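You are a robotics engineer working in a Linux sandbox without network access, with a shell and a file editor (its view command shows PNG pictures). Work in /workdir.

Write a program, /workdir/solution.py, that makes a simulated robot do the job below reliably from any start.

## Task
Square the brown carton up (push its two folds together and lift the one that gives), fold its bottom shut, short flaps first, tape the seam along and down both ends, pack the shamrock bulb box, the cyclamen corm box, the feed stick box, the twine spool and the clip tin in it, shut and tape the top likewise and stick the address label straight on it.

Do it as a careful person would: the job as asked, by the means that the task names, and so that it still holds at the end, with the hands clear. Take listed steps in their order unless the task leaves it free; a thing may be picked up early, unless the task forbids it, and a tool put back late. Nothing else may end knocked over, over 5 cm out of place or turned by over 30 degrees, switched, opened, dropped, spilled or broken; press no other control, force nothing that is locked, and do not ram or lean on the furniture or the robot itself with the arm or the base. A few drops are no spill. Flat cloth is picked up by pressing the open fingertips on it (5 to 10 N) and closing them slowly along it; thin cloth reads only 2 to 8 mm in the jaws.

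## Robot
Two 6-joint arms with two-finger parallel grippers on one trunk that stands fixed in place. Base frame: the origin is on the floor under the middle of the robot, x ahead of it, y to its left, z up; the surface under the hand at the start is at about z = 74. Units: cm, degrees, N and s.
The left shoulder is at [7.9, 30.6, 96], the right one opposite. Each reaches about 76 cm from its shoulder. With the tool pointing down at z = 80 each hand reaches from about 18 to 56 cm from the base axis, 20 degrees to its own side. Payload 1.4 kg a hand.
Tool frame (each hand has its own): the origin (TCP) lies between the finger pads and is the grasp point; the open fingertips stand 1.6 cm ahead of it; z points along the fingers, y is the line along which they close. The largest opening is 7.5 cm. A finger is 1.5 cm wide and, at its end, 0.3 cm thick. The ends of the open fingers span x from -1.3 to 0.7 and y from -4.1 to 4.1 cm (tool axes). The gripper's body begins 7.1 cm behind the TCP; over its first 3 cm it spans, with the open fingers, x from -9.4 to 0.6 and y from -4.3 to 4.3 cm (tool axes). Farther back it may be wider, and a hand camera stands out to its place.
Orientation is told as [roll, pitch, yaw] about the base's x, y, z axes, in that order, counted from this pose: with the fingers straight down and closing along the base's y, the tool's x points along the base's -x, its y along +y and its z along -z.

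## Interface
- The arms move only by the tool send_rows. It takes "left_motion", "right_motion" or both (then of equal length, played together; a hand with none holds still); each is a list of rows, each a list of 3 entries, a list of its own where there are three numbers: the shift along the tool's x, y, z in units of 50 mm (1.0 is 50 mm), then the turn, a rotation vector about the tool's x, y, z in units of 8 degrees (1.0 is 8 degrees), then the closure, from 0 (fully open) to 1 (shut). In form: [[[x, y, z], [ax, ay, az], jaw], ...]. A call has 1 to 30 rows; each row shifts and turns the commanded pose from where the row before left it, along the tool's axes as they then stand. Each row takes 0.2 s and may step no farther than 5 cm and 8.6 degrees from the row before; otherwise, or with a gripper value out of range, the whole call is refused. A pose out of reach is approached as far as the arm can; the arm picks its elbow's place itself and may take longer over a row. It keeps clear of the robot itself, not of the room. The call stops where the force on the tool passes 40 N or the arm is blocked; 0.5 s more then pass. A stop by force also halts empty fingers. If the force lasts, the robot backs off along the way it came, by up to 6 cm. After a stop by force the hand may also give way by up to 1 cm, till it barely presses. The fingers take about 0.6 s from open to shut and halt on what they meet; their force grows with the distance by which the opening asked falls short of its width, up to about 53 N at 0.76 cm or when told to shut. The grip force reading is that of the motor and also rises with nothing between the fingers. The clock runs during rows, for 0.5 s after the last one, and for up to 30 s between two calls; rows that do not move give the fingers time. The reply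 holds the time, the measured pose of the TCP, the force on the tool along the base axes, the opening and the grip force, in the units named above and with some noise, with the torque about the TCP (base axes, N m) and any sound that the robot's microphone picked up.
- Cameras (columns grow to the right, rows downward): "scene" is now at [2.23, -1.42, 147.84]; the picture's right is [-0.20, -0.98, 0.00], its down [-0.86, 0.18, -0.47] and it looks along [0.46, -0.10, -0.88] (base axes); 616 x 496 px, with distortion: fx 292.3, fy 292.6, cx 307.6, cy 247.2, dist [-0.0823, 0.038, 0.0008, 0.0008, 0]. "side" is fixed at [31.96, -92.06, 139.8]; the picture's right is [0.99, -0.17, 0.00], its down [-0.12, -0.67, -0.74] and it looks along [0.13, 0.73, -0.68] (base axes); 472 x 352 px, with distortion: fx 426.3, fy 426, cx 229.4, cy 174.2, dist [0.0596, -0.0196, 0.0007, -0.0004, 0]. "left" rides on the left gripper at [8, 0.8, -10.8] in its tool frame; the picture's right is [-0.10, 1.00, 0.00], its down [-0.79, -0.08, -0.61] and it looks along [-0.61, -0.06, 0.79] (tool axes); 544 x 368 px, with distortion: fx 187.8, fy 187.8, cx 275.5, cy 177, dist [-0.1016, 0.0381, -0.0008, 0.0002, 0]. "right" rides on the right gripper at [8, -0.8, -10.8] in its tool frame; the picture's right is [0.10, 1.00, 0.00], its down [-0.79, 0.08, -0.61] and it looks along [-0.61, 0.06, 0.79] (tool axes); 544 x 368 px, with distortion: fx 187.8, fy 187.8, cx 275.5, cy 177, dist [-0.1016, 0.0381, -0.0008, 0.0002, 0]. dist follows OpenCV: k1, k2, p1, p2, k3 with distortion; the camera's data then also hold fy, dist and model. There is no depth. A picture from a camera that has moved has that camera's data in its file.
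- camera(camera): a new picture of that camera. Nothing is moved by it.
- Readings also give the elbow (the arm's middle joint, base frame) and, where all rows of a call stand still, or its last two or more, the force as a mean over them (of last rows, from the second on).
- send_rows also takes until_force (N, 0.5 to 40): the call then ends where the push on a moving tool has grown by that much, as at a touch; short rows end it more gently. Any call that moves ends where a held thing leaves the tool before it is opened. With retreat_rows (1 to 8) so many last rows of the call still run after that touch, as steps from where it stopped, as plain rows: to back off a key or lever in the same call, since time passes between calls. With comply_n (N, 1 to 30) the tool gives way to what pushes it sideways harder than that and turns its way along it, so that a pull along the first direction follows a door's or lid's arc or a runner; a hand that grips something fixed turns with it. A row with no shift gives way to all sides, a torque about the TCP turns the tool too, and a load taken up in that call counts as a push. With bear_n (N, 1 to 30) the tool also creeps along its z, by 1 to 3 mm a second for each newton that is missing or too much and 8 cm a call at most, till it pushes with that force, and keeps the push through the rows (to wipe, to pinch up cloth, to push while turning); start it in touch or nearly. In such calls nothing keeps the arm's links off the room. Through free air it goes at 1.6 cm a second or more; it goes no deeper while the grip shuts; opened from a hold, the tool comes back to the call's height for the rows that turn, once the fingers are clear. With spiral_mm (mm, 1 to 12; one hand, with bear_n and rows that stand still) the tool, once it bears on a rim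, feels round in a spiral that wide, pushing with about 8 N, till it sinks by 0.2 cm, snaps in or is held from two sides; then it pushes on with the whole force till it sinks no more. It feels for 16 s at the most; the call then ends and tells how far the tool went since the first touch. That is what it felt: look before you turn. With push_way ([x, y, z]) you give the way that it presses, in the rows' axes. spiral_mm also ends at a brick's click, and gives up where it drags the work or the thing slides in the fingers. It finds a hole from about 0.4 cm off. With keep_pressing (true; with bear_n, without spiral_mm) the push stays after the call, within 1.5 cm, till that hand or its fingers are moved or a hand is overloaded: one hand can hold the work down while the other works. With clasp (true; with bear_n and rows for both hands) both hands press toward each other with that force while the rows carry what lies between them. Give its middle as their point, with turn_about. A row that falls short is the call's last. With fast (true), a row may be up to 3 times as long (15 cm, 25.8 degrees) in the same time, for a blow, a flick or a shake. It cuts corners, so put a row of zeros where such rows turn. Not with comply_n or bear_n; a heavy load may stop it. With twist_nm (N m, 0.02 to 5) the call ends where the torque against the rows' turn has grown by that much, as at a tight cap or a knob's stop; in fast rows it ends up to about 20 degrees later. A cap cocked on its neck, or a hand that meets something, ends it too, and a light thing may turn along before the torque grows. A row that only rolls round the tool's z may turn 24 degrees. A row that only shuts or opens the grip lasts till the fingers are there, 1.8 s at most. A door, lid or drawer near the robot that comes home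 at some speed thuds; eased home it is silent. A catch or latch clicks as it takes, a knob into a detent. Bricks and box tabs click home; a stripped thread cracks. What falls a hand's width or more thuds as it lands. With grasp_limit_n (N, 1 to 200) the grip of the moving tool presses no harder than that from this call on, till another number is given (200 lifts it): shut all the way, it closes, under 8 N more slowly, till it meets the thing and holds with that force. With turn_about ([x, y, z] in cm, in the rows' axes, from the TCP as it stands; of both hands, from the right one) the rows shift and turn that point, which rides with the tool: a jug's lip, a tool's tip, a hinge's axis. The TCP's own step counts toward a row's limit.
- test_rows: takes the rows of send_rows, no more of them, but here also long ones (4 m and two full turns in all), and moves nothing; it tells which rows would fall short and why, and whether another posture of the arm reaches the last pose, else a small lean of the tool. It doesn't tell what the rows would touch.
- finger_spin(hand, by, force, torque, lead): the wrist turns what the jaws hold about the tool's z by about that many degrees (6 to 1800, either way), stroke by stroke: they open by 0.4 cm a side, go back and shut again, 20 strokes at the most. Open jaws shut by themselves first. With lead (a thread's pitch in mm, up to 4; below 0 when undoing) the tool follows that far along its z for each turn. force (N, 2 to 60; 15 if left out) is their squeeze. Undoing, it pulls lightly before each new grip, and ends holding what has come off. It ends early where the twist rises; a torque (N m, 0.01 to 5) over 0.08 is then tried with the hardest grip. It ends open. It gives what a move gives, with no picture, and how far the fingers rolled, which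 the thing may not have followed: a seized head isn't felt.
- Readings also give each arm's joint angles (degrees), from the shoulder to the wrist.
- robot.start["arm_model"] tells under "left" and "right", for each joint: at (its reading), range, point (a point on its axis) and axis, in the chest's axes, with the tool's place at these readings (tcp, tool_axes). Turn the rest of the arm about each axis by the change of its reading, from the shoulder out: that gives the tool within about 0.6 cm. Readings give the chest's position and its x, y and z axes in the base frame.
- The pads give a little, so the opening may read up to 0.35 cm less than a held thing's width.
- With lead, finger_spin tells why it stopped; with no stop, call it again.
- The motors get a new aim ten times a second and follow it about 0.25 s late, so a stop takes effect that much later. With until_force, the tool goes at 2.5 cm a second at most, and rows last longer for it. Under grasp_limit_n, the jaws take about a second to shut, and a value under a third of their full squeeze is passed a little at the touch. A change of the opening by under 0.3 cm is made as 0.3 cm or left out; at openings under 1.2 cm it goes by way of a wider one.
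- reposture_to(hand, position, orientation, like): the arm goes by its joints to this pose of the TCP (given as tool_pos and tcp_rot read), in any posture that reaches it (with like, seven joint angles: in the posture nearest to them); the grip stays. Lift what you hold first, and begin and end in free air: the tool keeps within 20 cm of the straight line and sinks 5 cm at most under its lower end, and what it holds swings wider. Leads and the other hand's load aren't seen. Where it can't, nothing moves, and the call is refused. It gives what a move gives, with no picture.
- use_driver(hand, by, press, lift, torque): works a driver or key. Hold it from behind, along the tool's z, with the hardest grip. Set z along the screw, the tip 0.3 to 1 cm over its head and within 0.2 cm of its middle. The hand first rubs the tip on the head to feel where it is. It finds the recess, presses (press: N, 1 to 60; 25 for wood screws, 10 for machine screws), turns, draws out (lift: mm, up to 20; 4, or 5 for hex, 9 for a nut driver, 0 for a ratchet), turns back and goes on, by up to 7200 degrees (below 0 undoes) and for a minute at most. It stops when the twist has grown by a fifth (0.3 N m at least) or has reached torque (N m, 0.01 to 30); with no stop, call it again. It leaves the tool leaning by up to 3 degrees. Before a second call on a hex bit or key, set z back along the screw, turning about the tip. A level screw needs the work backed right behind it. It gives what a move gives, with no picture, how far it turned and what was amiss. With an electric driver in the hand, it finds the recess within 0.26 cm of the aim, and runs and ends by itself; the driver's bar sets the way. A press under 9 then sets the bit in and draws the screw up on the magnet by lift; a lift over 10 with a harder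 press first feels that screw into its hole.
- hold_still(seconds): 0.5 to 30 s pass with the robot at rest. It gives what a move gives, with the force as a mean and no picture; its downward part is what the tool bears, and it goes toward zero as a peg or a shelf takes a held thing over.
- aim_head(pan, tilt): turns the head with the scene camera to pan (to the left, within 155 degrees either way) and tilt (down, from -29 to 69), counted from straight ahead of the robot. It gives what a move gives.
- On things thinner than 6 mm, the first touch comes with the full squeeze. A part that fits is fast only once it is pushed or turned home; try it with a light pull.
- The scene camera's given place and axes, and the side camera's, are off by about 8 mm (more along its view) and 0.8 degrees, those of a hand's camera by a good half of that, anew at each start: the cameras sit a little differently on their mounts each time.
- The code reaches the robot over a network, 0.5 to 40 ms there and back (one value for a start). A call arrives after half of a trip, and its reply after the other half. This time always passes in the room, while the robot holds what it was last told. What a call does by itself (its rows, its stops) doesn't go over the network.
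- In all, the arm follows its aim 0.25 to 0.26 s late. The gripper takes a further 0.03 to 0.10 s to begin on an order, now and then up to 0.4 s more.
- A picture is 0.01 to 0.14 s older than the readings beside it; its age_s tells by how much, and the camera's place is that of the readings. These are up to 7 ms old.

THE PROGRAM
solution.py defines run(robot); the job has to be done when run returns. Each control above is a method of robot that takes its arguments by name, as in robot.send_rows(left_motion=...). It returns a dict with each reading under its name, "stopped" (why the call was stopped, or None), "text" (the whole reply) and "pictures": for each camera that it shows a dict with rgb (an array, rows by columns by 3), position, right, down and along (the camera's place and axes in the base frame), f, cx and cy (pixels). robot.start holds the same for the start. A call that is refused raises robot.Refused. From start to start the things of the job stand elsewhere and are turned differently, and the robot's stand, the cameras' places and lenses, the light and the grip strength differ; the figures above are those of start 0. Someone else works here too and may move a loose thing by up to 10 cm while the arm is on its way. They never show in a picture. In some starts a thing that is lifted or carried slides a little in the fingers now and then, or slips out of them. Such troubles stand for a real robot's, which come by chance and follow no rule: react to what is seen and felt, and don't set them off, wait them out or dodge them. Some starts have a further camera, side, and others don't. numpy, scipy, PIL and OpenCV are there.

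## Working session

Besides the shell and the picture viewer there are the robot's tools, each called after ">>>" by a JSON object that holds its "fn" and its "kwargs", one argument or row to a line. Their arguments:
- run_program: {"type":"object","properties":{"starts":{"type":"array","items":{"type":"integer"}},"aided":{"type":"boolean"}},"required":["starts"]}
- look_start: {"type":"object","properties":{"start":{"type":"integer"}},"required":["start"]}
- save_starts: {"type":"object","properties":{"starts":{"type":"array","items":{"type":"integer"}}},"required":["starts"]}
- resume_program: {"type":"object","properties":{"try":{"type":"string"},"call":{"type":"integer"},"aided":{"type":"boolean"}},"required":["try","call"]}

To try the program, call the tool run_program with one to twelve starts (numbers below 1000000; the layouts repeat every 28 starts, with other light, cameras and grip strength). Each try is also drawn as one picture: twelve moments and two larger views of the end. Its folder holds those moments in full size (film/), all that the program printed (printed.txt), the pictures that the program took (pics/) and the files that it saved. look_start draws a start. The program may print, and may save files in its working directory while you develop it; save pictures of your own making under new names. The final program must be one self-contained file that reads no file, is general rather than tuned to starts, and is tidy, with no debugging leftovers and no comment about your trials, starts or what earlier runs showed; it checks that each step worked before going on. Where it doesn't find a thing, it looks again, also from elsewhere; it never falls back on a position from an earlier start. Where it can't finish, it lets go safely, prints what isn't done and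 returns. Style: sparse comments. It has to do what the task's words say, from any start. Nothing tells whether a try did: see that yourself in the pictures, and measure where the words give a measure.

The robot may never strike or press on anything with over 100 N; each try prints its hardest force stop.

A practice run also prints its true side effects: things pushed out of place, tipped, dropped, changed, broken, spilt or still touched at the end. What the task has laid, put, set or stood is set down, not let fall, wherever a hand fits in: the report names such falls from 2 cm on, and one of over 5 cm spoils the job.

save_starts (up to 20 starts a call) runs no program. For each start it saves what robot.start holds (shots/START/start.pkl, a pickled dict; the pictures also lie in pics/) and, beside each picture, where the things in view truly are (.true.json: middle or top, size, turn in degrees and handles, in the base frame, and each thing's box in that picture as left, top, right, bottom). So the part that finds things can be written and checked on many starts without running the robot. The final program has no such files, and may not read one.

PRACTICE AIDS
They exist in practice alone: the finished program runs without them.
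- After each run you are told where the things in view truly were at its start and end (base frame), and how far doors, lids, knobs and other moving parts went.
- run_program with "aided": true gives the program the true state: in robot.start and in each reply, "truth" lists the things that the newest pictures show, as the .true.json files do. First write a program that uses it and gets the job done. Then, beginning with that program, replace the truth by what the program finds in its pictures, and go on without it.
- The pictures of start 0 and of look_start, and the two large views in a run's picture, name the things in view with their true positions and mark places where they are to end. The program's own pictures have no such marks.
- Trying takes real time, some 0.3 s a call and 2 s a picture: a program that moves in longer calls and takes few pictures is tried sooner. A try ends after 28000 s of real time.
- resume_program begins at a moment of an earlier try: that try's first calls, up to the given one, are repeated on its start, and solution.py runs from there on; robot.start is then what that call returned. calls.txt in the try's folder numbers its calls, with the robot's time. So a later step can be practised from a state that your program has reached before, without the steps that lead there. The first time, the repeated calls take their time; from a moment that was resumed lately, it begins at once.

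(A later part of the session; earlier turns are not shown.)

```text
truly, parts that move: brown carton front bottom flap turns from 90 (shut) to 0 (open) degrees: 0 at the start, 0 to 90.3 on the way, 90 at the end; brown carton left bottom flap turns from 90 (shut) to 0 (open) degrees: 0 at the start, 0 to 131.1 on the way, 89.7 at the end; brown carton back bottom flap turns from 90 (shut) to 0 (open) degrees: 0 at the start, -0.1 to 90.3 on the way, 90 at the end; brown carton left wall turns from 90 (shut) to 0 (open) degrees: 2 at the start, 2 to 135 on the way, 89.7 at the end; brown carton back wall turns from 90 (shut) to 0 (open) degrees: 178 at the start, 45 to 178 on the way, 90.3 at the end; brown carton right bottom flap turns from 90 (shut) to 0 (open) degrees: -0 at the start, -0 to 128.6 on the way, 89.7 at the end; brown carton front top flap turns from 90 (shut) to 0 (open) degrees: 0 at the start, -0.1 to 90.3 on the way, 90.2 at the end; brown carton left top flap turns from 90 (shut) to 0 (open) degrees: 0 at the start, 0 to 126.2 on the way, 89.9 at the end
Trouble in shutting and taping the bottom: the carton slid away under the far flap.
Trouble in shutting and taping the bottom: a move was cut short: out of reach.
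The parcel is packed, taped and labelled.

start 152: the program ran to its end; ended at 1411 s after 557 calls; force stops 0; side effects: none; picture: runs/121_start152/film.png
truly, at the start (base frame, cm): brown carton middle [48.8, -24.5, 74.2], turned -89.0 degrees; shamrock bulb box middle [43.8, -1.5, 76.0], turned -69.0 degrees; brown carton inside top [44.3, -24.6, 82.8], turned -89.0 degrees; cyclamen corm box middle [52.9, -3.2, 76.0], turned -85.0 degrees; feed stick box middle [44.7, 16.2, 75.2], turned -8.0 degrees; twine spool middle [55.8, 20.2, 75.9], turned 106.0 degrees; clip tin middle [43.0, 7.8, 75.5], turned -4.0 degrees; address label middle [62.0, 4.5, 81.5], turned -87.0 degrees; brown carton left bottom flap middle [39.7, -21.1, 74.9], turned to 0.0 degrees (shut 90.0, open 0.0); brown carton front bottom flap middle [39.4, -24.6, 74.2], turned to 0.0 degrees (shut 90.0, open 0.0); brown carton left wall middle [48.7, -21.0, 74.9], turned to 2.0 degrees (shut 90.0, open 0.0); brown carton back bottom flap middle [39.6, -41.6, 75.2], turned to 0.0 degrees (shut 90.0, open 0.0); spider plantlet middle [54.9, 58.3, 79.8], turned 90.0 degrees; brown carton back wall middle [49.0, -41.5, 75.2], turned to 178.0 degrees (shut 90.0, open 0.0); brown carton left top flap middle [57.7, -20.9, 74.9], turned to 0.0 degrees (shut 90.0, open 0.0); brown carton front top flap middle [58.2, -24.4, 74.2], turned to 0.0 degrees (shut 90.0, open 0.0)
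truly, at the end (base frame, cm): brown carton middle [50.0, -11.8, 79.2], turned -42.0 degrees; shamrock bulb box middle [51.0, -19.4, 76.7], turned -38.0 degrees; brown carton inside top [44.2, -18.3, 74.8], turned -42.0 degrees; cyclamen corm box middle [46.9, -24.2, 76.7], turned 141.0 degrees; feed stick box middle [42.1, -10.7, 75.9], turned -40.0 degrees; twine spool middle [42.2, -18.9, 76.2], turned -137.0 degrees; clip tin middle [37.3, -14.9, 76.2], turned 13.0 degrees; address label middle [40.7, -20.6, 84.5], turned -131.0 degrees; brown carton back wall middle [38.3, -24.7, 79.2], turned to 89.9 degrees (shut 90.0, open 0.0); spider plantlet middle [54.9, 58.3, 79.8], turned 90.0 degrees; brown carton back top flap middle [41.2, -21.5, 84.3], turned to 90.2 degrees (shut 90.0, open 0.0); brown carton right top flap middle [50.0, -23.5, 83.9], turned to 90.0 degrees (shut 90.0, open 0.0); spider plantlet middle [61.9, 58.3, 79.8], turned 90.0 degrees
truly, parts that move: brown carton left bottom flap turns from 90 (shut) to 0 (open) degrees: 0 at the start, 0 to 129.5 on the way, 89.7 at the end; brown carton front bottom flap turns from 90 (shut) to 0 (open) degrees: 0 at the start, -0.7 to 90.3 on the way, 90 at the end; brown carton left wall turns from 90 (shut) to 0 (open) degrees: 2 at the start, 2 to 135 on the way, 90.1 at the end; brown carton back bottom flap turns from 90 (shut) to 0 (open) degrees: 0 at the start, 0 to 90.3 on the way, 90 at the end; brown carton back wall turns from 90 (shut) to 0 (open) degrees: 178 at the start, 45 to 178 on the way, 89.9 at the end; brown carton left top flap turns from 90 (shut) to 0 (open) degrees: 0 at the start, 0 to 128.1 on the way, 90 at the end; brown carton front top flap turns from 90 (shut) to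 0 (open) degrees: 0 at the start, 0 to 90.3 on the way, 90.2 at the end; brown carton right bottom flap turns from 90 (shut) to 0 (open) degrees: -0 at the start, -0 to 129.6 on the way, 89.7 at the end
The parcel is packed, taped and labelled.

start 153: the program ran to its end; ended at 1406 s after 547 calls; force stops 0; side effects: none; picture: runs/121_start153/film.png
truly, at the start (base frame, cm): shamrock bulb box middle [43.9, -8.2, 76.0], turned -149.0 degrees; brown carton inside top [50.2, -27.6, 82.8], turned -100.0 degrees; cyclamen corm box middle [67.8, 10.3, 76.0], turned -106.0 degrees; feed stick box middle [56.5, 16.1, 75.2], turned -157.0 degrees; twine spool middle [38.8, 0.6, 75.9], turned 63.0 degrees; clip tin middle [47.2, 6.9, 75.5], turned 53.0 degrees; address label middle [59.0, -6.0, 81.5], turned -90.0 degrees; brown carton left bottom flap middle [46.4, -23.4, 74.9], turned to 0.0 degrees (shut 90.0, open 0.0); brown carton front bottom flap middle [45.4, -26.8, 74.2], turned to 0.0 degrees (shut 90.0, open 0.0); spider plantlet middle [49.9, 53.3, 79.8], turned 90.0 degrees; brown carton left wall middle [55.2, -24.9, 74.9], turned to 2.0 degrees (shut 90.0, open 0.0); brown carton back bottom flap middle [42.4, -43.5, 75.2], turned to 0.0 degrees (shut 90.0, open 0.0); spider plantlet middle [56.9, 53.3, 79.8], turned 90.0 degrees; blue vial middle [51.5, 64.0, 78.1], turned 90.0 degrees; brown carton right bottom flap middle [42.2, -47.0, 74.5], turned to -0.0 degrees (shut 90.0, open 0.0); brown carton back wall middle [51.6, -45.1, 75.2], turned to 178.0 degrees (shut 90.0, open 0.0)
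truly, at the end (base frame, cm): brown carton middle [47.0, -15.7, 79.2], turned -46.0 degrees; shamrock bulb box middle [47.6, -23.4, 76.7], turned 136.0 degrees; brown carton inside top [40.7, -21.8, 74.8], turned -46.0 degrees; cyclamen corm box middle [43.3, -27.9, 76.7], turned -45.0 degrees; feed stick box middle [38.9, -14.2, 75.9], turned -47.0 degrees; twine spool middle [33.2, -17.3, 76.6], turned -64.0 degrees; clip tin middle [38.5, -22.4, 76.0], turned 149.0 degrees; address label middle [37.4, -24.3, 84.5], turned -135.0 degrees; spider plantlet middle [49.9, 53.3, 79.8], turned 90.0 degrees; brown carton back wall middle [34.4, -27.8, 79.2], turned to 89.9 degrees (shut 90.0, open 0.0); brown carton back top flap middle [37.6, -24.8, 84.3], turned to 90.2 degrees (shut 90.0, open 0.0); brown carton right top flap middle [46.2, -27.4, 83.9], turned to 90.0 degrees (shut 90.0, open 0.0); spider plantlet middle [56.9, 53.3, 79.8], turned 90.0 degrees; blue vial middle [51.5, 64.0, 78.1], turned 90.0 degrees; brown carton back bottom flap middle [37.6, -24.8, 74.2], turned to 90.0 degrees (shut 90.0, open 0.0); brown carton left top flap middle [35.2, -16.1, 83.9], turned to 90.0 degrees (shut 90.0, open 0.0)
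truly, parts that move: brown carton left bottom flap turns from 90 (shut) to 0 (open) degrees: 0 at the start, 0 to 127 on the way, 89.7 at the end; brown carton front bottom flap turns from 90 (shut) to 0 (open) degrees: 0 at the start, -0.3 to 90.3 on the way, 90 at the end; brown carton left wall turns from 90 (shut) to 0 (open) degrees: 2 at the start, 2 to 135 on the way, 90.1 at the end; brown carton back bottom flap turns from 90 (shut) to 0 (open) degrees: 0 at the start, 0 to 90.3 on the way, 90 at the end; brown carton right bottom flap turns from 90 (shut) to 0 (open) degrees: -0 at the start, -0 to 130 on the way, 89.7 at the end; brown carton back wall turns from 90 (shut) to 0 (open) degrees: 178 at the start, 45 to 178 on the way, 89.9 at the end; brown carton left top flap turns from 90 (shut) to 0 (open) degrees: 0 at the start, 0 to 126.8 on the way, 90 at the end; brown carton front top flap turns from 90 (shut) to 0 (open) degrees: 0 at the start, -0.4 to 90.3 on the way, 90.2 at the end
Trouble in shutting and taping the bottom: the tape gun has slipped from the right hand.
The parcel is packed, taped and labelled.

start 160: the program ran to its end; ended at 1471 s after 574 calls; force stops 0; side effects: none; picture: runs/121_start160/film.png
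truly, at the start (base frame, cm): brown carton middle [43.8, -32.2, 74.2], turned -67.0 degrees; shamrock bulb box middle [29.1, -13.1, 76.0], turned 96.0 degrees; brown carton inside top [39.7, -33.9, 82.8], turned -67.0 degrees; cyclamen corm box middle [38.2, -8.5, 76.0], turned 27.0 degrees; feed stick box middle [48.0, 12.9, 75.2], turned 5.0 degrees; twine spool middle [40.4, 5.5, 75.9], turned -137.0 degrees; clip tin middle [69.2, 1.3, 75.5], turned 109.0 degrees; address label middle [54.7, -6.9, 81.5], turned -94.0 degrees; brown carton left bottom flap middle [34.1, -32.5, 74.9], turned to 0.0 degrees (shut 90.0, open 0.0); brown carton front bottom flap middle [35.1, -35.9, 74.2], turned to 0.0 degrees (shut 90.0, open 0.0); brown carton left wall middle [42.4, -29.0, 74.9], turned to 2.0 degrees (shut 90.0, open 0.0); brown carton left top flap middle [50.7, -25.5, 74.9], turned to 0.0 degrees (shut 90.0, open 0.0); spider plantlet middle [44.9, 53.3, 79.8], turned 90.0 degrees; brown carton front top flap middle [52.4, -28.5, 74.2], turned to 0.0 degrees (shut 90.0, open 0.0); brown carton back bottom flap middle [41.8, -51.5, 75.2], turned to 0.0 degrees (shut 90.0, open 0.0); brown carton back wall middle [50.4, -47.8, 75.2], turned to 178.0 degrees (shut 90.0, open 0.0)
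truly, at the end (base frame, cm): brown carton middle [48.5, -25.4, 79.2], turned -64.0 degrees; shamrock bulb box middle [46.6, -32.9, 76.7], turned -62.0 degrees; brown carton inside top [40.7, -29.3, 74.8], turned -64.0 degrees; cyclamen corm box middle [41.0, -35.8, 76.7], turned 118.0 degrees; feed stick box middle [41.2, -21.6, 75.9], turned 119.0 degrees; twine spool middle [35.4, -23.7, 76.6], turned -20.0 degrees; clip tin middle [38.5, -29.2, 75.8], turned 102.0 degrees; address label middle [36.6, -30.1, 84.5], turned -152.0 degrees; spider plantlet middle [44.9, 53.3, 79.8], turned 90.0 degrees; brown carton back top flap middle [36.8, -31.2, 84.3], turned to 90.2 degrees (shut 90.0, open 0.0); brown carton back wall middle [32.9, -33.1, 79.2], turned to 90.0 degrees (shut 90.0, open 0.0); brown carton right top flap middle [44.2, -36.3, 83.9], turned to 89.9 degrees (shut 90.0, open 0.0); spider plantlet middle [51.9, 53.3, 79.8], turned 90.0 degrees; blue vial middle [46.5, 64.0, 78.1], turned 90.0 degrees; brown carton front top flap middle [44.6, -27.4, 84.3], turned to 90.2 degrees (shut 90.0, open 0.0); brown carton back bottom flap middle [36.8, -31.2, 74.2], turned to 90.0 degrees (shut 90.0, open 0.0)
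truly, parts that move: brown carton left bottom flap turns from 90 (shut) to 0 (open) degrees: 0 at the start, 0 to 127.6 on the way, 89.7 at the end; brown carton front bottom flap turns from 90 (shut) to 0 (open) degrees: 0 at the start, -1 to 90.3 on the way, 90 at the end; brown carton left wall turns from 90 (shut) to 0 (open) degrees: 2 at the start, 2 to 132.1 on the way, 90 at the end; brown carton left top flap turns from 90 (shut) to 0 (open) degrees: 0 at the start, 0 to 127.8 on the way, 89.9 at the end; brown carton front top flap turns from 90 (shut) to 0 (open) degrees: 0 at the start, -0.2 to 90.3 on the way, 90.2 at the end; brown carton back bottom flap turns from 90 (shut) to 0 (open) degrees: 0 at the start, 0 to 90.3 on the way, 90 at the end; brown carton back wall turns from 90 (shut) to 0 (open) degrees: 178 at the start, 47.9 to 178 on the way, 90 at the end; brown carton back top flap turns from 90 (shut) to 0 (open) degrees: 0 at the start, -1.7 to 90.3 on the way, 90.2 at the end
The parcel is packed, taped and labelled.

start 162: the program ran to its end; ended at 1377 s after 548 calls; force stops 0; side effects: none; picture: runs/121_start162/film.png
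truly, at the start (base frame, cm): shamrock bulb box middle [32.6, 2.1, 76.0], turned -173.0 degrees; brown carton inside top [40.0, -21.5, 82.8], turned -90.0 degrees; cyclamen corm box middle [43.8, -2.7, 76.0], turned 130.0 degrees; feed stick box middle [31.0, 14.8, 75.2], turned 34.0 degrees; twine spool middle [43.9, 17.0, 75.9], turned 64.0 degrees; clip tin middle [60.2, 10.9, 75.5], turned 3.0 degrees; address label middle [54.0, -1.0, 81.5], turned -90.0 degrees; brown carton left bottom flap middle [35.5, -18.0, 74.9], turned to 0.0 degrees (shut 90.0, open 0.0); brown carton front bottom flap middle [35.1, -21.5, 74.2], turned to 0.0 degrees (shut 90.0, open 0.0); brown carton left wall middle [44.5, -18.0, 74.9], turned to 2.0 degrees (shut 90.0, open 0.0); brown carton back bottom flap middle [35.1, -38.5, 75.2], turned to 0.0 degrees (shut 90.0, open 0.0); spider plantlet middle [44.9, 58.3, 79.8], turned 90.0 degrees; brown carton back wall middle [44.5, -38.5, 75.2], turned to 178.0 degrees (shut 90.0, open 0.0); brown carton right bottom flap middle [35.5, -42.0, 74.5], turned to -0.0 degrees (shut 90.0, open 0.0); brown carton left top flap middle [53.5, -18.0, 74.9], turned to 0.0 degrees (shut 90.0, open 0.0); brown carton front top flap middle [53.9, -21.5, 74.2], turned to 0.0 degrees (shut 90.0, open 0.0)
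truly, at the end (base frame, cm): brown carton middle [49.7, -19.8, 79.2], turned -51.0 degrees; shamrock bulb box middle [49.6, -27.7, 76.7], turned 126.0 degrees; brown carton inside top [42.9, -25.2, 74.8], turned -51.0 degrees; cyclamen corm box middle [44.8, -31.8, 76.7], turned 130.0 degrees; feed stick box middle [41.8, -17.6, 75.9], turned 130.0 degrees; twine spool middle [36.5, -20.6, 76.6], turned 172.0 degrees; clip tin middle [40.9, -25.7, 75.8], turned 12.0 degrees; address label middle [39.3, -26.9, 84.5], turned -140.0 degrees; spider plantlet middle [44.9, 58.3, 79.8], turned 90.0 degrees; brown carton back wall middle [36.1, -30.6, 79.2], turned to 90.1 degrees (shut 90.0, open 0.0); brown carton back top flap middle [39.5, -27.9, 84.3], turned to 90.1 degrees (shut 90.0, open 0.0); spider plantlet middle [51.9, 58.3, 79.8], turned 90.0 degrees; brown carton right top flap middle [47.8, -31.3, 83.9], turned to 89.9 degrees (shut 90.0, open 0.0); red tape gun middle [45.3, -64.8, 76.9], turned 9.0 degrees; blue vial middle [46.5, 69.0, 78.1], turned 90.0 degrees; brown carton right wall middle [50.5, -34.7, 79.2], turned to 89.9 degrees (shut 90.0, open 0.0)
truly, parts that move: brown carton left bottom flap turns from 90 (shut) to 0 (open) degrees: 0 at the start, 0 to 133.1 on the way, 89.7 at the end; brown carton front bottom flap turns from 90 (shut) to 0 (open) degrees: 0 at the start, -0.7 to 90.3 on the way, 90 at the end; brown carton left wall turns from 90 (shut) to 0 (open) degrees: 2 at the start, 2 to 112.5 on the way, 89.9 at the end; brown carton back bottom flap turns from 90 (shut) to 0 (open) degrees: 0 at the start, 0 to 90.3 on the way, 90 at the end; brown carton back wall turns from 90 (shut) to 0 (open) degrees: 178 at the start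, 45 to 178 on the way, 90.1 at the end; brown carton right bottom flap turns from 90 (shut) to 0 (open) degrees: -0 at the start, -0 to 128.5 on the way, 89.7 at the end; brown carton left top flap turns from 90 (shut) to 0 (open) degrees: 0 at the start, 0 to 125.9 on the way, 89.9 at the end; brown carton front top flap turns from 90 (shut) to 0 (open) degrees: 0 at the start, -0.3 to 90.3 on the way, 90.2 at the end
The parcel is packed, taped and labelled.

start 167: the program ran to its end; ended at 1447 s after 563 calls; force stops 0; side effects: none; picture: runs/121_start167/film.png
truly, at the start (base frame, cm): brown carton middle [49.6, -14.1, 74.2], turned -89.0 degrees; shamrock bulb box middle [48.0, 11.1, 76.0], turned 163.0 degrees; brown carton inside top [45.1, -14.2, 82.8], turned -89.0 degrees; cyclamen corm box middle [64.0, 28.0, 76.0], turned -97.0 degrees; feed stick box middle [47.8, 24.0, 75.2], turned -131.0 degrees; twine spool middle [61.0, 16.8, 75.9], turned 116.0 degrees; clip tin middle [69.3, 18.8, 75.5], turned -114.0 degrees; address label middle [59.9, 4.5, 81.5], turned -92.0 degrees; brown carton left bottom flap middle [40.5, -10.8, 74.9], turned to 0.0 degrees (shut 90.0, open 0.0); brown carton front bottom flap middle [40.2, -14.3, 74.2], turned to 0.0 degrees (shut 90.0, open 0.0); brown carton back bottom flap middle [40.6, -31.3, 75.2], turned to 0.0 degrees (shut 90.0, open 0.0); brown carton left wall middle [49.5, -10.6, 74.9], turned to 2.0 degrees (shut 90.0, open 0.0); brown carton back wall middle [50.0, -31.1, 75.2], turned to 178.0 degrees (shut 90.0, open 0.0); spider plantlet middle [54.9, 63.3, 79.8], turned 90.0 degrees; brown carton left top flap middle [58.5, -10.3, 74.9], turned to 0.0 degrees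 (shut 90.0, open 0.0); brown carton front top flap middle [59.0, -13.8, 74.2], turned to 0.0 degrees (shut 90.0, open 0.0)
truly, at the end (base frame, cm): brown carton middle [49.6, -12.0, 79.2], turned -42.0 degrees; shamrock bulb box middle [50.5, -19.4, 76.7], turned 138.0 degrees; brown carton inside top [43.8, -18.4, 74.8], turned -42.0 degrees; cyclamen corm box middle [46.9, -24.5, 76.7], turned 138.0 degrees; feed stick box middle [42.0, -11.0, 75.9], turned -39.0 degrees; twine spool middle [37.3, -14.8, 76.6], turned 171.0 degrees; clip tin middle [42.4, -19.1, 75.8], turned 144.0 degrees; address label middle [40.7, -21.1, 84.5], turned -131.0 degrees; brown carton back wall middle [38.0, -24.8, 79.2], turned to 90.0 degrees (shut 90.0, open 0.0); brown carton back top flap middle [40.8, -21.6, 84.3], turned to 90.2 degrees (shut 90.0, open 0.0); spider plantlet middle [54.9, 63.3, 79.8], turned 90.0 degrees; brown carton right top flap middle [49.6, -23.7, 83.9], turned to 90.0 degrees (shut 90.0, open 0.0); red tape gun middle [56.0, -54.2, 76.9], turned -1.0 degrees
truly, parts that move: brown carton left bottom flap turns from 90 (shut) to 0 (open) degrees: 0 at the start, 0 to 130.2 on the way, 89.7 at the end; brown carton front bottom flap turns from 90 (shut) to 0 (open) degrees: 0 at the start, -0.2 to 90.3 on the way, 90 at the end; brown carton back bottom flap turns from 90 (shut) to 0 (open) degrees: 0 at the start, 0 to 90.3 on the way, 90 at the end; brown carton left wall turns from 90 (shut) to 0 (open) degrees: 2 at the start, 2 to 135 on the way, 90 at the end; brown carton back wall turns from 90 (shut) to 0 (open) degrees: 178 at the start, 45 to 178 on the way, 90 at the end; brown carton left top flap turns from 90 (shut) to 0 (open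) degrees: 0 at the start, 0 to 126.5 on the way, 90 at the end; brown carton front top flap turns from 90 (shut) to 0 (open) degrees: 0 at the start, -0.7 to 90.3 on the way, 90.2 at the end; brown carton back top flap turns from 90 (shut) to 0 (open) degrees: 0 at the start, -0.6 to 90.3 on the way, 90.2 at the end
The parcel is packed, taped and labelled.

start 158: the program ran to its end; ended at 1518 s after 584 calls; force stops 0; side effects: none; picture: runs/121_start158/film.png
truly, at the start (base frame, cm): brown carton middle [54.2, -17.7, 74.2], turned -76.0 degrees; shamrock bulb box middle [43.4, 1.2, 76.0], turned 180.0 degrees; brown carton inside top [49.9, -18.8, 82.8], turned -76.0 degrees; cyclamen corm box middle [47.9, 12.9, 76.0], turned -21.0 degrees; feed stick box middle [53.2, 30.1, 75.2], turned 91.0 degrees; twine spool middle [42.2, 30.3, 75.9], turned -60.0 degrees; clip tin middle [66.7, 26.4, 75.5], turned -101.0 degrees; address label middle [62.4, 5.9, 81.5], turned -81.0 degrees; brown carton left bottom flap middle [44.6, -16.5, 74.9], turned to 0.0 degrees (shut 90.0, open 0.0); brown carton front bottom flap middle [45.1, -20.0, 74.2], turned to 0.0 degrees (shut 90.0, open 0.0); brown carton left wall middle [53.3, -14.3, 74.9], turned to 2.0 degrees (shut 90.0, open 0.0); brown carton back bottom flap middle [49.2, -36.5, 75.2], turned to 0.0 degrees (shut 90.0, open 0.0); brown carton left top flap middle [62.0, -12.1, 74.9], turned to 0.0 degrees (shut 90.0, open 0.0); spider plantlet middle [54.9, 68.3, 79.8], turned 90.0 degrees; brown carton back wall middle [58.3, -34.2, 75.2], turned to 178.0 degrees (shut 90.0, open 0.0); brown carton front top flap middle [63.3, -15.5, 74.2], turned to 0.0 degrees (shut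 90.0, open 0.0)
truly, at the end (base frame, cm): brown carton middle [50.4, -11.7, 79.2], turned -40.0 degrees; shamrock bulb box middle [51.5, -19.3, 76.7], turned 141.0 degrees; brown carton inside top [44.8, -18.3, 74.8], turned -40.0 degrees; cyclamen corm box middle [47.5, -24.3, 76.7], turned -36.0 degrees; feed stick box middle [43.3, -10.5, 76.8], turned 143.0 degrees; clip tin middle [38.9, -14.8, 76.2], turned -82.0 degrees; address label middle [41.9, -21.2, 84.5], turned -130.0 degrees; brown carton back wall middle [39.2, -24.9, 79.2], turned to 90.1 degrees (shut 90.0, open 0.0); brown carton back top flap middle [42.0, -21.6, 84.3], turned to 90.2 degrees (shut 90.0, open 0.0); spider plantlet middle [54.9, 68.3, 79.8], turned 90.0 degrees; brown carton right top flap middle [50.8, -23.4, 83.9], turned to 90.0 degrees (shut 90.0, open 0.0); red tape gun middle [58.7, -57.1, 76.9], turned 25.0 degrees; brown carton back bottom flap middle [42.0, -21.6, 74.2], turned to 90.0 degrees (shut 90.0, open 0.0); brown carton left top flap middle [38.8, -13.2, 83.9], turned to 90.0 degrees (shut 90.0, open 0.0)
truly, parts that move: brown carton left bottom flap turns from 90 (shut) to 0 (open) degrees: 0 at the start, 0 to 132.2 on the way, 89.7 at the end; brown carton front bottom flap turns from 90 (shut) to 0 (open) degrees: 0 at the start, -0.8 to 90.3 on the way, 90 at the end; brown carton left wall turns from 90 (shut) to 0 (open) degrees: 2 at the start, 2 to 135 on the way, 89.9 at the end; brown carton back bottom flap turns from 90 (shut) to 0 (open) degrees: 0 at the start, 0 to 90.3 on the way, 90 at the end; brown carton left top flap turns from 90 (shut) to 0 (open) degrees: 0 at the start, 0 to 124.6 on the way, 90 at the end; brown carton back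 wall turns from 90 (shut) to 0 (open) degrees: 178 at the start, 45 to 178 on the way, 90.1 at the end; brown carton front top flap turns from 90 (shut) to 0 (open) degrees: 0 at the start, 0 to 90.3 on the way, 90.2 at the end; brown carton back top flap turns from 90 (shut) to 0 (open) degrees: 0 at the start, -0.6 to 90.3 on the way, 90.2 at the end
The parcel is packed, taped and labelled.

start 154: the program ran to its end; ended at 1495 s after 593 calls; force stops 0; side effects: none; picture: runs/121_start154/film.png
truly, at the start (base frame, cm): brown carton middle [49.5, -6.5, 74.2], turned -90.0 degrees; shamrock bulb box middle [45.3, 34.2, 76.0], turned -69.0 degrees; brown carton inside top [45.0, -6.5, 82.8], turned -90.0 degrees; cyclamen corm box middle [38.9, 14.9, 76.0], turned 86.0 degrees; feed stick box middle [48.8, 15.8, 75.2], turned -148.0 degrees; twine spool middle [67.1, 26.5, 75.9], turned -1.0 degrees; clip tin middle [36.1, 30.4, 75.5], turned 97.0 degrees; address label middle [59.0, 14.0, 81.5], turned -90.0 degrees; brown carton front bottom flap middle [40.1, -6.5, 74.2], turned to 0.0 degrees (shut 90.0, open 0.0); brown carton left bottom flap middle [40.5, -3.0, 74.9], turned to 0.0 degrees (shut 90.0, open 0.0); brown carton back bottom flap middle [40.1, -23.5, 75.2], turned to 0.0 degrees (shut 90.0, open 0.0); brown carton left wall middle [49.5, -3.0, 74.9], turned to 2.0 degrees (shut 90.0, open 0.0); brown carton back wall middle [49.5, -23.5, 75.2], turned to 178.0 degrees (shut 90.0, open 0.0); brown carton left top flap middle [58.5, -3.0, 74.9], turned to 0.0 degrees (shut 90.0, open 0.0); brown carton front top flap middle [58.9, -6.5, 74.2], turned to 0.0 degrees (shut 90.0, open 0.0); brown carton back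 top flap middle [58.9, -23.5, 75.2], turned to 0.0 degrees (shut 90.0, open 0.0)
truly, at the end (base frame, cm): brown carton middle [47.9, -12.8, 79.2], turned -42.0 degrees; shamrock bulb box middle [49.2, -20.9, 76.7], turned 138.0 degrees; brown carton inside top [42.1, -19.2, 74.8], turned -42.0 degrees; cyclamen corm box middle [45.3, -25.7, 76.7], turned 139.0 degrees; feed stick box middle [39.6, -11.4, 75.9], turned -44.0 degrees; twine spool middle [40.1, -19.8, 76.2], turned 39.0 degrees; clip tin middle [35.4, -16.1, 77.3], turned 133.0 degrees; address label middle [39.6, -22.7, 84.5], turned -132.0 degrees; brown carton back wall middle [36.3, -25.6, 79.2], turned to 89.9 degrees (shut 90.0, open 0.0); brown carton back top flap middle [39.2, -22.4, 84.3], turned to 90.2 degrees (shut 90.0, open 0.0); red tape gun middle [50.9, -49.4, 76.9], turned 10.0 degrees; brown carton right top flap middle [47.9, -24.5, 83.9], turned to 90.0 degrees (shut 90.0, open 0.0); spider plantlet middle [49.9, 73.3, 79.8], turned 90.0 degrees; brown carton back bottom flap middle [39.2, -22.4, 74.2], turned to 90.0 degrees (shut 90.0, open 0.0); brown carton left top flap middle [36.3, -14.0, 83.9], turned to 90.0 degrees (shut 90.0, open 0.0)
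truly, parts that move: brown carton front bottom flap turns from 90 (shut) to 0 (open) degrees: 0 at the start, 0 to 90.3 on the way, 90 at the end; brown carton left bottom flap turns from 90 (shut) to 0 (open) degrees: 0 at the start, 0 to 131.2 on the way, 89.7 at the end; brown carton back bottom flap turns from 90 (shut) to 0 (open) degrees: 0 at the start, 0 to 90.3 on the way, 90 at the end; brown carton left wall turns from 90 (shut) to 0 (open) degrees: 2 at the start, 2 to 135 on the way, 90.1 at the end; brown carton back wall turns from 90 (shut) to 0 (open) degrees: 178 at the start, 45 to 178 on the way, 89.9 at the end; brown carton left top flap turns from 90 (shut) to 0 (open) degrees: 0 at the start, 0 to 122.8 on the way, 90 at the end; brown carton front top flap turns from 90 (shut) to 0 (open) degrees: 0 at the start, 0 to 90.3 on the way, 90.2 at the end; brown carton back top flap turns from 90 (shut) to 0 (open) degrees: 0 at the start, -0.2 to 90.3 on the way, 90.2 at the end
Trouble in packing: the cyclamen corm box has slipped from the right hand.
Trouble in packing: the feed stick box has slipped from the left hand.
Trouble in packing: the clip tin has slipped from the left hand.
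The parcel is packed, taped and labelled.

start 155: the program ran to its end; ended at 885 s after 343 calls; force stops 0; side effects: none; picture: runs/121_start155/film.png
truly, at the start (base frame, cm): shamrock bulb box middle [37.4, 8.5, 76.0], turned 97.0 degrees; brown carton inside top [48.2, -12.6, 82.8], turned -112.0 degrees; cyclamen corm box middle [58.7, 29.8, 76.0], turned -146.0 degrees; feed stick box middle [40.0, 29.7, 75.2], turned -144.0 degrees; twine spool middle [67.3, 21.8, 75.9], turned 0.0 degrees; clip tin middle [46.2, 15.7, 75.5], turned 58.0 degrees; address label middle [58.3, 9.4, 81.5], turned -90.0 degrees; brown carton back bottom flap middle [37.2, -26.5, 75.2], turned to 0.0 degrees (shut 90.0, open 0.0); brown carton front bottom flap middle [43.6, -10.7, 74.2], turned to 0.0 degrees (shut 90.0, open 0.0); brown carton left bottom flap middle [45.3, -7.6, 74.9], turned to 0.0 degrees (shut 90.0, open 0.0); brown carton right bottom flap middle [36.3, -29.9, 74.5], turned to -0.0 degrees (shut 90.0, open 0.0); brown carton back wall middle [45.9, -30.0, 75.2], turned to 178.0 degrees (shut 90.0, open 0.0); brown carton left wall middle [53.6, -11.0, 74.9], turned to 2.0 degrees (shut 90.0, open 0.0); brown carton right wall middle [44.6, -33.2, 74.5], turned to 2.0 degrees (shut 90.0, open 0.0); brown carton back top flap middle [54.6, -33.5, 75.2], turned to 0.0 degrees (shut 90.0, open 0.0); brown carton front top flap middle [61.0, -17.7, 74.2], turned to 0.0 degrees (shut 90.0, open 0.0)
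truly, at the end (base frame, cm): brown carton middle [37.3, -23.0, 87.6], turned -49.0 degrees; shamrock bulb box middle [47.8, 24.6, 76.0], turned -180.0 degrees; brown carton inside top [43.9, -17.3, 92.1], turned -49.0 degrees; cyclamen corm box middle [58.7, 29.8, 76.0], turned -146.0 degrees; feed stick box middle [40.0, 29.7, 75.2], turned -144.0 degrees; twine spool middle [67.3, 21.8, 75.9], turned 0.0 degrees; clip tin middle [32.8, 22.3, 75.5], turned 60.0 degrees; address label middle [58.3, 9.4, 81.5], turned -90.0 degrees; brown carton front bottom flap middle [40.6, -20.2, 92.7], turned to 90.2 degrees (shut 90.0, open 0.0); brown carton right bottom flap middle [49.1, -23.2, 92.3], turned to 90.0 degrees (shut 90.0, open 0.0); red tape gun middle [52.2, -53.4, 76.9], turned 18.0 degrees; spider plantlet middle [49.8, 68.3, 79.8], turned 90.0 degrees; brown carton front top flap middle [37.3, -23.0, 78.3], turned to -0.6 degrees (shut 90.0, open 0.0); brown carton right wall middle [51.9, -26.4, 87.6], turned to 89.8 degrees (shut 90.0, open 0.0); spider plantlet middle [56.8, 68.3, 79.8], turned 90.0 degrees; brown carton left bottom flap middle [38.7, -11.4, 92.3], turned to 90.0 degrees (shut 90.0, open 0.0)
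truly, parts that move: brown carton back bottom flap turns from 90 (shut) to 0 (open) degrees: 0 at the start, 0 to 90.3 on the way, 90.2 at the end; brown carton front bottom flap turns from 90 (shut) to 0 (open) degrees: 0 at the start, -0.4 to 90.3 on the way, 90.2 at the end; brown carton left bottom flap turns from 90 (shut) to 0 (open) degrees: 0 at the start, 0 to 130.4 on the way, 90 at the end; brown carton right bottom flap turns from 90 (shut) to 0 (open) degrees: -0 at the start, -0 to 131.6 on the way, 90 at the end; brown carton back wall turns from 90 (shut) to 0 (open) degrees: 178 at the start, 45 to 178 on the way, 90.2 at the end; brown carton left wall turns from 90 (shut) to 0 (open) degrees: 2 at the start, 2 to 112.4 on the way, 89.8 at the end; brown carton right wall turns from 90 (shut) to 0 (open) degrees: 2 at the start, 2 to 135 on the way, 89.8 at the end; brown carton back top flap turns from 90 (shut) to 0 (open) degrees: 0 at the start, 0 to 1.6 on the way, 1.6 at the end
Trouble in shutting and taping the bottom: the tape did not take on the seam.
Trouble in shutting and taping the bottom: the long flap was not gripped.
Trouble in shutting and taping the bottom: the long flap was not gripped.
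Trouble in shutting and taping the bottom: the long flap was not gripped.
Trouble in shutting and taping the bottom: the long flap was not gripped.
Trouble in shutting and taping the bottom: the long flap was not gripped.
Trouble in shutting and taping the bottom: the long flap was not gripped.
Trouble in shutting and taping the bottom: the long flap was not gripped.
Not done: shutting and taping the bottom; turning the carton over; packing; folding the top flaps; shutting and taping the top; sticking the label on.

start 163: the program ran to its end; ended at 1371 s after 536 calls; force stops 0; side effects: none; picture: runs/121_start163/film.png
truly, at the start (base frame, cm): brown carton middle [39.5, -8.0, 74.2], turned -71.0 degrees; shamrock bulb box middle [34.4, 37.1, 76.0], turned 129.0 degrees; brown carton inside top [35.3, -9.5, 82.8], turned -71.0 degrees; cyclamen corm box middle [31.7, 14.5, 76.0], turned 91.0 degrees; feed stick box middle [39.5, 18.7, 75.2], turned 87.0 degrees; twine spool middle [44.5, 32.8, 75.9], turned -45.0 degrees; clip tin middle [56.2, 25.7, 75.5], turned -61.0 degrees; address label middle [56.1, 13.2, 81.5], turned -105.0 degrees; brown carton left bottom flap middle [29.8, -7.6, 74.9], turned to 0.0 degrees (shut 90.0, open 0.0); brown carton front bottom flap middle [30.6, -11.1, 74.2], turned to 0.0 degrees (shut 90.0, open 0.0); brown carton left wall middle [38.3, -4.7, 74.9], turned to 2.0 degrees (shut 90.0, open 0.0); brown carton left top flap middle [46.8, -1.8, 74.9], turned to 0.0 degrees (shut 90.0, open 0.0); brown carton front top flap middle [48.4, -5.0, 74.2], turned to 0.0 degrees (shut 90.0, open 0.0); brown carton back bottom flap middle [36.1, -27.1, 75.2], turned to 0.0 degrees (shut 90.0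, open 0.0); label feeder middle [58.6, 12.5, 77.7], turned -105.0 degrees; brown carton back wall middle [45.0, -24.1, 75.2], turned to 178.0 degrees (shut 90.0, open 0.0)
truly, at the end (base frame, cm): brown carton middle [49.2, -12.6, 79.2], turned -43.0 degrees; shamrock bulb box middle [50.0, -20.4, 76.7], turned 137.0 degrees; brown carton inside top [43.2, -18.9, 74.8], turned -43.0 degrees; cyclamen corm box middle [46.0, -25.2, 76.7], turned -41.0 degrees; feed stick box middle [41.6, -11.5, 75.9], turned 138.0 degrees; clip tin middle [36.8, -15.8, 76.2], turned -47.0 degrees; address label middle [40.1, -20.9, 84.5], turned -132.0 degrees; red tape gun middle [48.7, -53.7, 76.9], turned 28.0 degrees; brown carton back wall middle [37.3, -25.2, 79.2], turned to 90.0 degrees (shut 90.0, open 0.0); brown carton back top flap middle [40.2, -22.0, 84.3], turned to 90.2 degrees (shut 90.0, open 0.0); spider plantlet middle [44.8, 73.3, 79.8], turned 90.0 degrees; brown carton right top flap middle [49.0, -24.3, 83.9], turned to 90.0 degrees (shut 90.0, open 0.0); spider plantlet middle [51.8, 73.3, 79.8], turned 90.0 degrees; brown carton right wall middle [52.1, -27.2, 79.2], turned to 90.0 degrees (shut 90.0, open 0.0); brown carton back bottom flap middle [40.2, -22.0, 74.2], turned to 90.0 degrees (shut 90.0, open 0.0); brown carton left top flap middle [37.5, -13.5, 83.9], turned to 90.0 degrees (shut 90.0, open 0.0)
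truly, parts that move: brown carton left bottom flap turns from 90 (shut) to 0 (open) degrees: 0 at the start, 0 to 129.6 on the way, 89.7 at the end; brown carton front bottom flap turns from 90 (shut) to 0 (open) degrees: 0 at the start, -0.9 to 90.3 on the way, 90 at the end; brown carton left wall turns from 90 (shut) to 0 (open) degrees: 2 at the start, 2 to 135 on the way, 90 at the end; brown carton left top flap turns from 90 (shut) to 0 (open) degrees: 0 at the start, 0 to 126.1 on the way, 90 at the end; brown carton front top flap turns from 90 (shut) to 0 (open) degrees: 0 at the start, 0 to 90.3 on the way, 90.2 at the end; brown carton back bottom flap turns from 90 (shut) to 0 (open) degrees: 0 at the start, 0 to 90.3 on the way, 90 at the end; brown carton back wall turns from 90 (shut) to 0 (open) degrees: 178 at the start, 45 to 178 on the way, 90 at the end; brown carton right bottom flap turns from 90 (shut) to 0 (open) degrees: -0 at the start, -0 to 127.9 on the way, 89.7 at the end
The parcel is packed, taped and labelled.
```

```bash
cd /workdir; ls; wc -l src/*.py; md5sum solution.py; cat src/m_job.py
```

```text
__pycache__
exp
old
pics
runs
shots
solution.py
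src
start0
tools
v
   145 src/a_kin.py
   253 src/b_rig.py
    50 src/c_shape.py
   156 src/d_plan.py
   124 src/e_things.py
   404 src/f_see.py
   173 src/g_eyes.py
   299 src/h_square.py
   154 src/i_fold.py
   220 src/j_tape.py
   241 src/k_pack.py
   113 src/l_label.py
   233 src/m_job.py
  2565 total
9096cc82cbfb8dc117aefda6f506816b  solution.py


# ---- The job ----

PACK_WAY = -80


def zone(spot, way, s, t, length, width):
    axes = turn(Z, way)
    return Box(vec(*spot[:2], TABLE) + axes @ vec(s, t, 0), axes, (length, width, 60))


def tape_way(spot):
    """The gun has to pass the left arm, so the seam points nearly at that shoulder."""
    return bearing(vec(*spot, 0) - shoulder("left")) + np.interp(spot[1], (-32, -24), (1, 4))


def fold_way(spot):
    """The right fingers still stand square enough to the end wall to hold the limp tube."""
    return np.interp(spot[1], (-28, -24, -19), (-93, -85, PACK_WAY))


def roll_way(spot):
    """Both hands can stand square to the end walls."""
    return -92 + 0.9 * min(spot[1] + 19, 0)


def work_zones(spot):
    return [zone(spot, way, 0, 0, 24.7, 18) for way in (fold_way(spot), tape_way(spot))]


def roll_zones(spot):
    return [zone(spot, roll_way(spot), 0, 0, 24.7, 27.6)]


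def packing_zones(spot):
    return [zone(spot, PACK_WAY, 0, 0, 24.7, 18), zone(spot + vec(2, 0), roll_way(spot), 0, 0, 24.7, 18)]


def left_hand_zones(spot):
    """Room at the left end wall, while that does not put the carton out of the left arm's reach."""
    return [zone(spot, -90, -18, 0, 13, 8)] if spot[1] > -28 else []


class Job(Labeller):
    def __init__(self, robot):
        super().__init__(robot)
        self.zones, self.unfound = [], {}

    def prepare(self):
        self.survey()
        boxes, front = self.room.boxes, self.table[0]
        points = np.vstack([edge_points(boxes[key].corners()[[0, 2, 6, 4]], True)
                            for key in ("feeder", "feeder label")])

        def beside_feeder(x, zones):
            return next(vec(x, y)
                        for y in np.arange(-17, -90, -1) if min(z.distance(points).min() for z in zones((x, y))) > 3.5)

        self.roll_spot = beside_feeder(max(44, front + 17), roll_zones)
        self.spot = beside_feeder(max(43.5, front + 10), work_zones)
        if self.spot[1] < -24:
            self.spot = beside_feeder(max(41, front + 10), work_zones)
        self.pack_spot = beside_feeder(max(41, front + 8), lambda spot: packing_zones(spot) + left_hand_zones(spot))
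        self.zones = roll_zones(self.roll_spot) + work_zones(self.spot) + packing_zones(self.pack_spot)
        self.parking = self.parking_place(self.zones + [boxes["poster"]])

    def open_up(self):
        slides = 0
        for _ in range(10):
            if self.carton.shear > 72:
                return
            flat = self.opening_place((7 if self.cracks < 2 else 2.5) + 3 * slides)
            foot, way = flat.wall(0)[0], bearing(flat.axes[:, 0])
            swept = swept_zones([pose[:2] for pose in self.bracing(flat, skip=("item",))[0]], 0)
            self.clear(self.zones + swept + [zone(foot, way, 8.5, 0, 40, 26)])
            if flat is self.carton:
                self.square()
                slides = 0
            else:
                self.slide(flat)
                slides += 1
        raise Failed("the carton does not open")

    def landing_cost(self, roll, spot):
        _, poses, opening, cost = self.clasp_plan(spot, roll_way(spot), roll, 2)
        blocking = self.in_the_way(swept_zones(poses["left"], opening), 0.8)
        return cost + 0.2 * np.linalg.norm(spot - self.pack_spot) + 4 * len(blocking)

    def stand(self, stance):
        """Rolls the carton a quarter turn at a time, well away from the table's edge."""
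        for _ in range(5):
            if self.carton.stance == stance:
                return
            self.bring(self.roll_spot, roll_way(self.roll_spot), 3)
            roll = max((90, -90), key=lambda a: self.carton.rolled(a).axes[:, 2] @ (Z * stance + X * 0.5))
            spot = self.roll_spot
            if self.carton.rolled(roll).stance == UPRIGHT:
                spots = [self.pack_spot + (dx, dy) for dy in (0, -5, -10)
                         for dx in (2, 5) if not dy or self.pack_spot[1] + dy > -33]
                spot = min(spots, key=partial(self.landing_cost, roll))
            self.carry(spot, roll_way(spot), roll, 2)
        raise Failed("the carton was not turned")

    def set_up(self, stance, within=2.0):
        self.stand(stance)
        self.bring(*((self.pack_spot, PACK_WAY) if stance == UPRIGHT else (self.spot, fold_way(self.spot))), within)

    def fold_flaps(self, stance, peak):
        for fold in (partial(self.fold_short, peak), self.fold_near):
            self.set_up(stance, 3.5)
            fold()

    def tape_seam(self, stance):
        if stance not in self.taped:
            self.stand(stance)
            self.move_gun(self.parking)
            self.bring(self.spot, tape_way(self.spot), 1.5)
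            (self.hold_down if stance in self.tacked else self.hold_shut)()
            if not any(self.take_gun(WORK_GRIP) for _ in range(2)):
                raise Failed("the tape gun was not at its place")
            self.tape()
            self.lay_gun(self.parking)
        self.see_carton()

    def return_gun(self):
        """The arm may not reach the very place with the gun's weight in hand."""
        if self.home is not None:
            nearer = vec(*unit(shoulder("right")[:2] - self.home[:2]), 0)
            offsets = ((0, 0), (1.8, 0), (1.8, -17), (1.8, 17), (2.8, -21), (2.8, 21))
            self.move_gun(*(self.home + nearer * far + Z * angle for far, angle in offsets), far=3.8, angle=24)
            self.rest("right")

    def steps(self):
        def closing(end, stance, peak):
            return [(f"folding the {end} flaps", partial(self.fold_flaps, stance, peak)),
                    (f"shutting and taping the {end}", partial(self.tape_seam, stance))]

        return [("finding the things", self.prepare), ("squaring the carton", self.open_up),
                ("standing the carton up", partial(self.set_up, BOTTOM_UP)), *closing("bottom", BOTTOM_UP, 130),
                ("turning the carton over", partial(self.set_up, UPRIGHT)), ("packing", self.pack),
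                *closing("top", UPRIGHT, 126),
                ("sticking the label on", self.label), ("putting the tape gun back", self.return_gun)]

    def let_go(self, keep=None):
        """Stops all pressing, sets down what is held and takes the hands away."""
        rig = self.rig
        for hand in HANDS:
            if self.slipped(hand):
                self.unfound[self.loads[hand][0]] = rig.pose(hand)[0]
                self.unload(hand)
            rig.sync(hand)
        rig.follow({hand: [()] for hand in HANDS})
        for hand in set(HANDS) - set(self.loads):
            p, R, jaw, _ = rig.goal[hand]
            if jaw == 1 and rig.opening(hand) > 0.12:
                rig.move(hand, jaw=jaw_for(rig.opening(hand) + 1.5))
                rig.move(hand, p - R[:, 2] * 4.5, step=1)
            elif p[2] < TABLE + 16:
                rig.move(hand, p + Z * 2.5 - R[:, 2] * 1.5, step=1)
        if self.carton:
            carton = self.carton
            if carton.stance and carton.stance not in self.tacked:
                self.carton = carton.folded(dict(enumerate(np.minimum(carton.flaps[carton.upper], (45, 80, 45, 80)))))
            with suppress(Failed):
                self.find_carton()
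        for name, _, put_back in list(self.loads.values()):
            if name != keep:
                put_back()
        self.rest(*sorted(HANDS, key=lambda hand: -rig.goal[hand][0][2]))

    def find_carton(self):
        """In whatever way it may have come to lie."""
        carton = self.carton
        if carton.limp and carton.stance == LYING:
            self.see_tube(carton, (carton.shear, 2, 25, 55, 88))
        else:
            folds = [(0, 0, 0, 0)] + [(a, 80, b, 80) for a, b in product((0, 32, 53), repeat=2)]
            sprung = [carton.folded(dict(enumerate(angles)))
                      for angles in folds if carton.stance and carton.stance not in self.tacked]
            self.see_carton(*(carton.rolled(angle) for angle in (0, 90, -90)), *sprung, reach=8)

    def recover(self):
        self.let_go(keep="label")
        if not self.zones:
            return
        self.rest(*HANDS, poses=ASIDE)
        self.find_carton()
        cam = self.rig.look("scene")
        self.see_gun(cam, self.gun, 15)
        for name, item in list(self.items.items()):
            if name not in self.packed and name not in self.unfound:
                self.see_item(name, cam, item.middle, 12)
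        for name, place in list(self.unfound.items()):
            self.find_fallen(name, place, cam)
            del self.unfound[name]

    def find_fallen(self, name, place, cam):
        if name == "tape gun":
            self.seek(name, self.see_gun, vec(*place[:2], 0), 30, cam)
        elif name in ITEMS:
            self.tumbled.add(name)
            inside = np.abs((place - self.carton.middle) @ self.carton.axes[:, :2]) < (LONG / 2 + 2, WIDE / 2 + 2)
            if self.carton.stance == UPRIGHT and inside.all() and not self.see_item(name, cam, place, 30):
                self.packed[name] = slots_for(self.items[name], self.free_slots())[0]
            else:
                self.seek(name, partial(self.see_item, name), place, 30, cam)

    def attempt(self, name, step):
        for tries in range(8):
            try:
                if tries:
                    self.recover()
                step()
                return True
            except Exception as trouble:
                print(f"Trouble in {name}: {trouble}.")
        with suppress(Exception):
            self.let_go()
        return False


def run(robot):
    job = Job(robot)
    *steps, tidying = job.steps()
    while steps and job.attempt(*steps[0]):
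        steps.pop(0)
    if not job.attempt(*tidying):
        steps.append(tidying)
    if steps:
        print("Not done: " + "; ".join(name for name, _ in steps) + ".")
    else:
        print("The parcel is packed, taped and labelled.")
```

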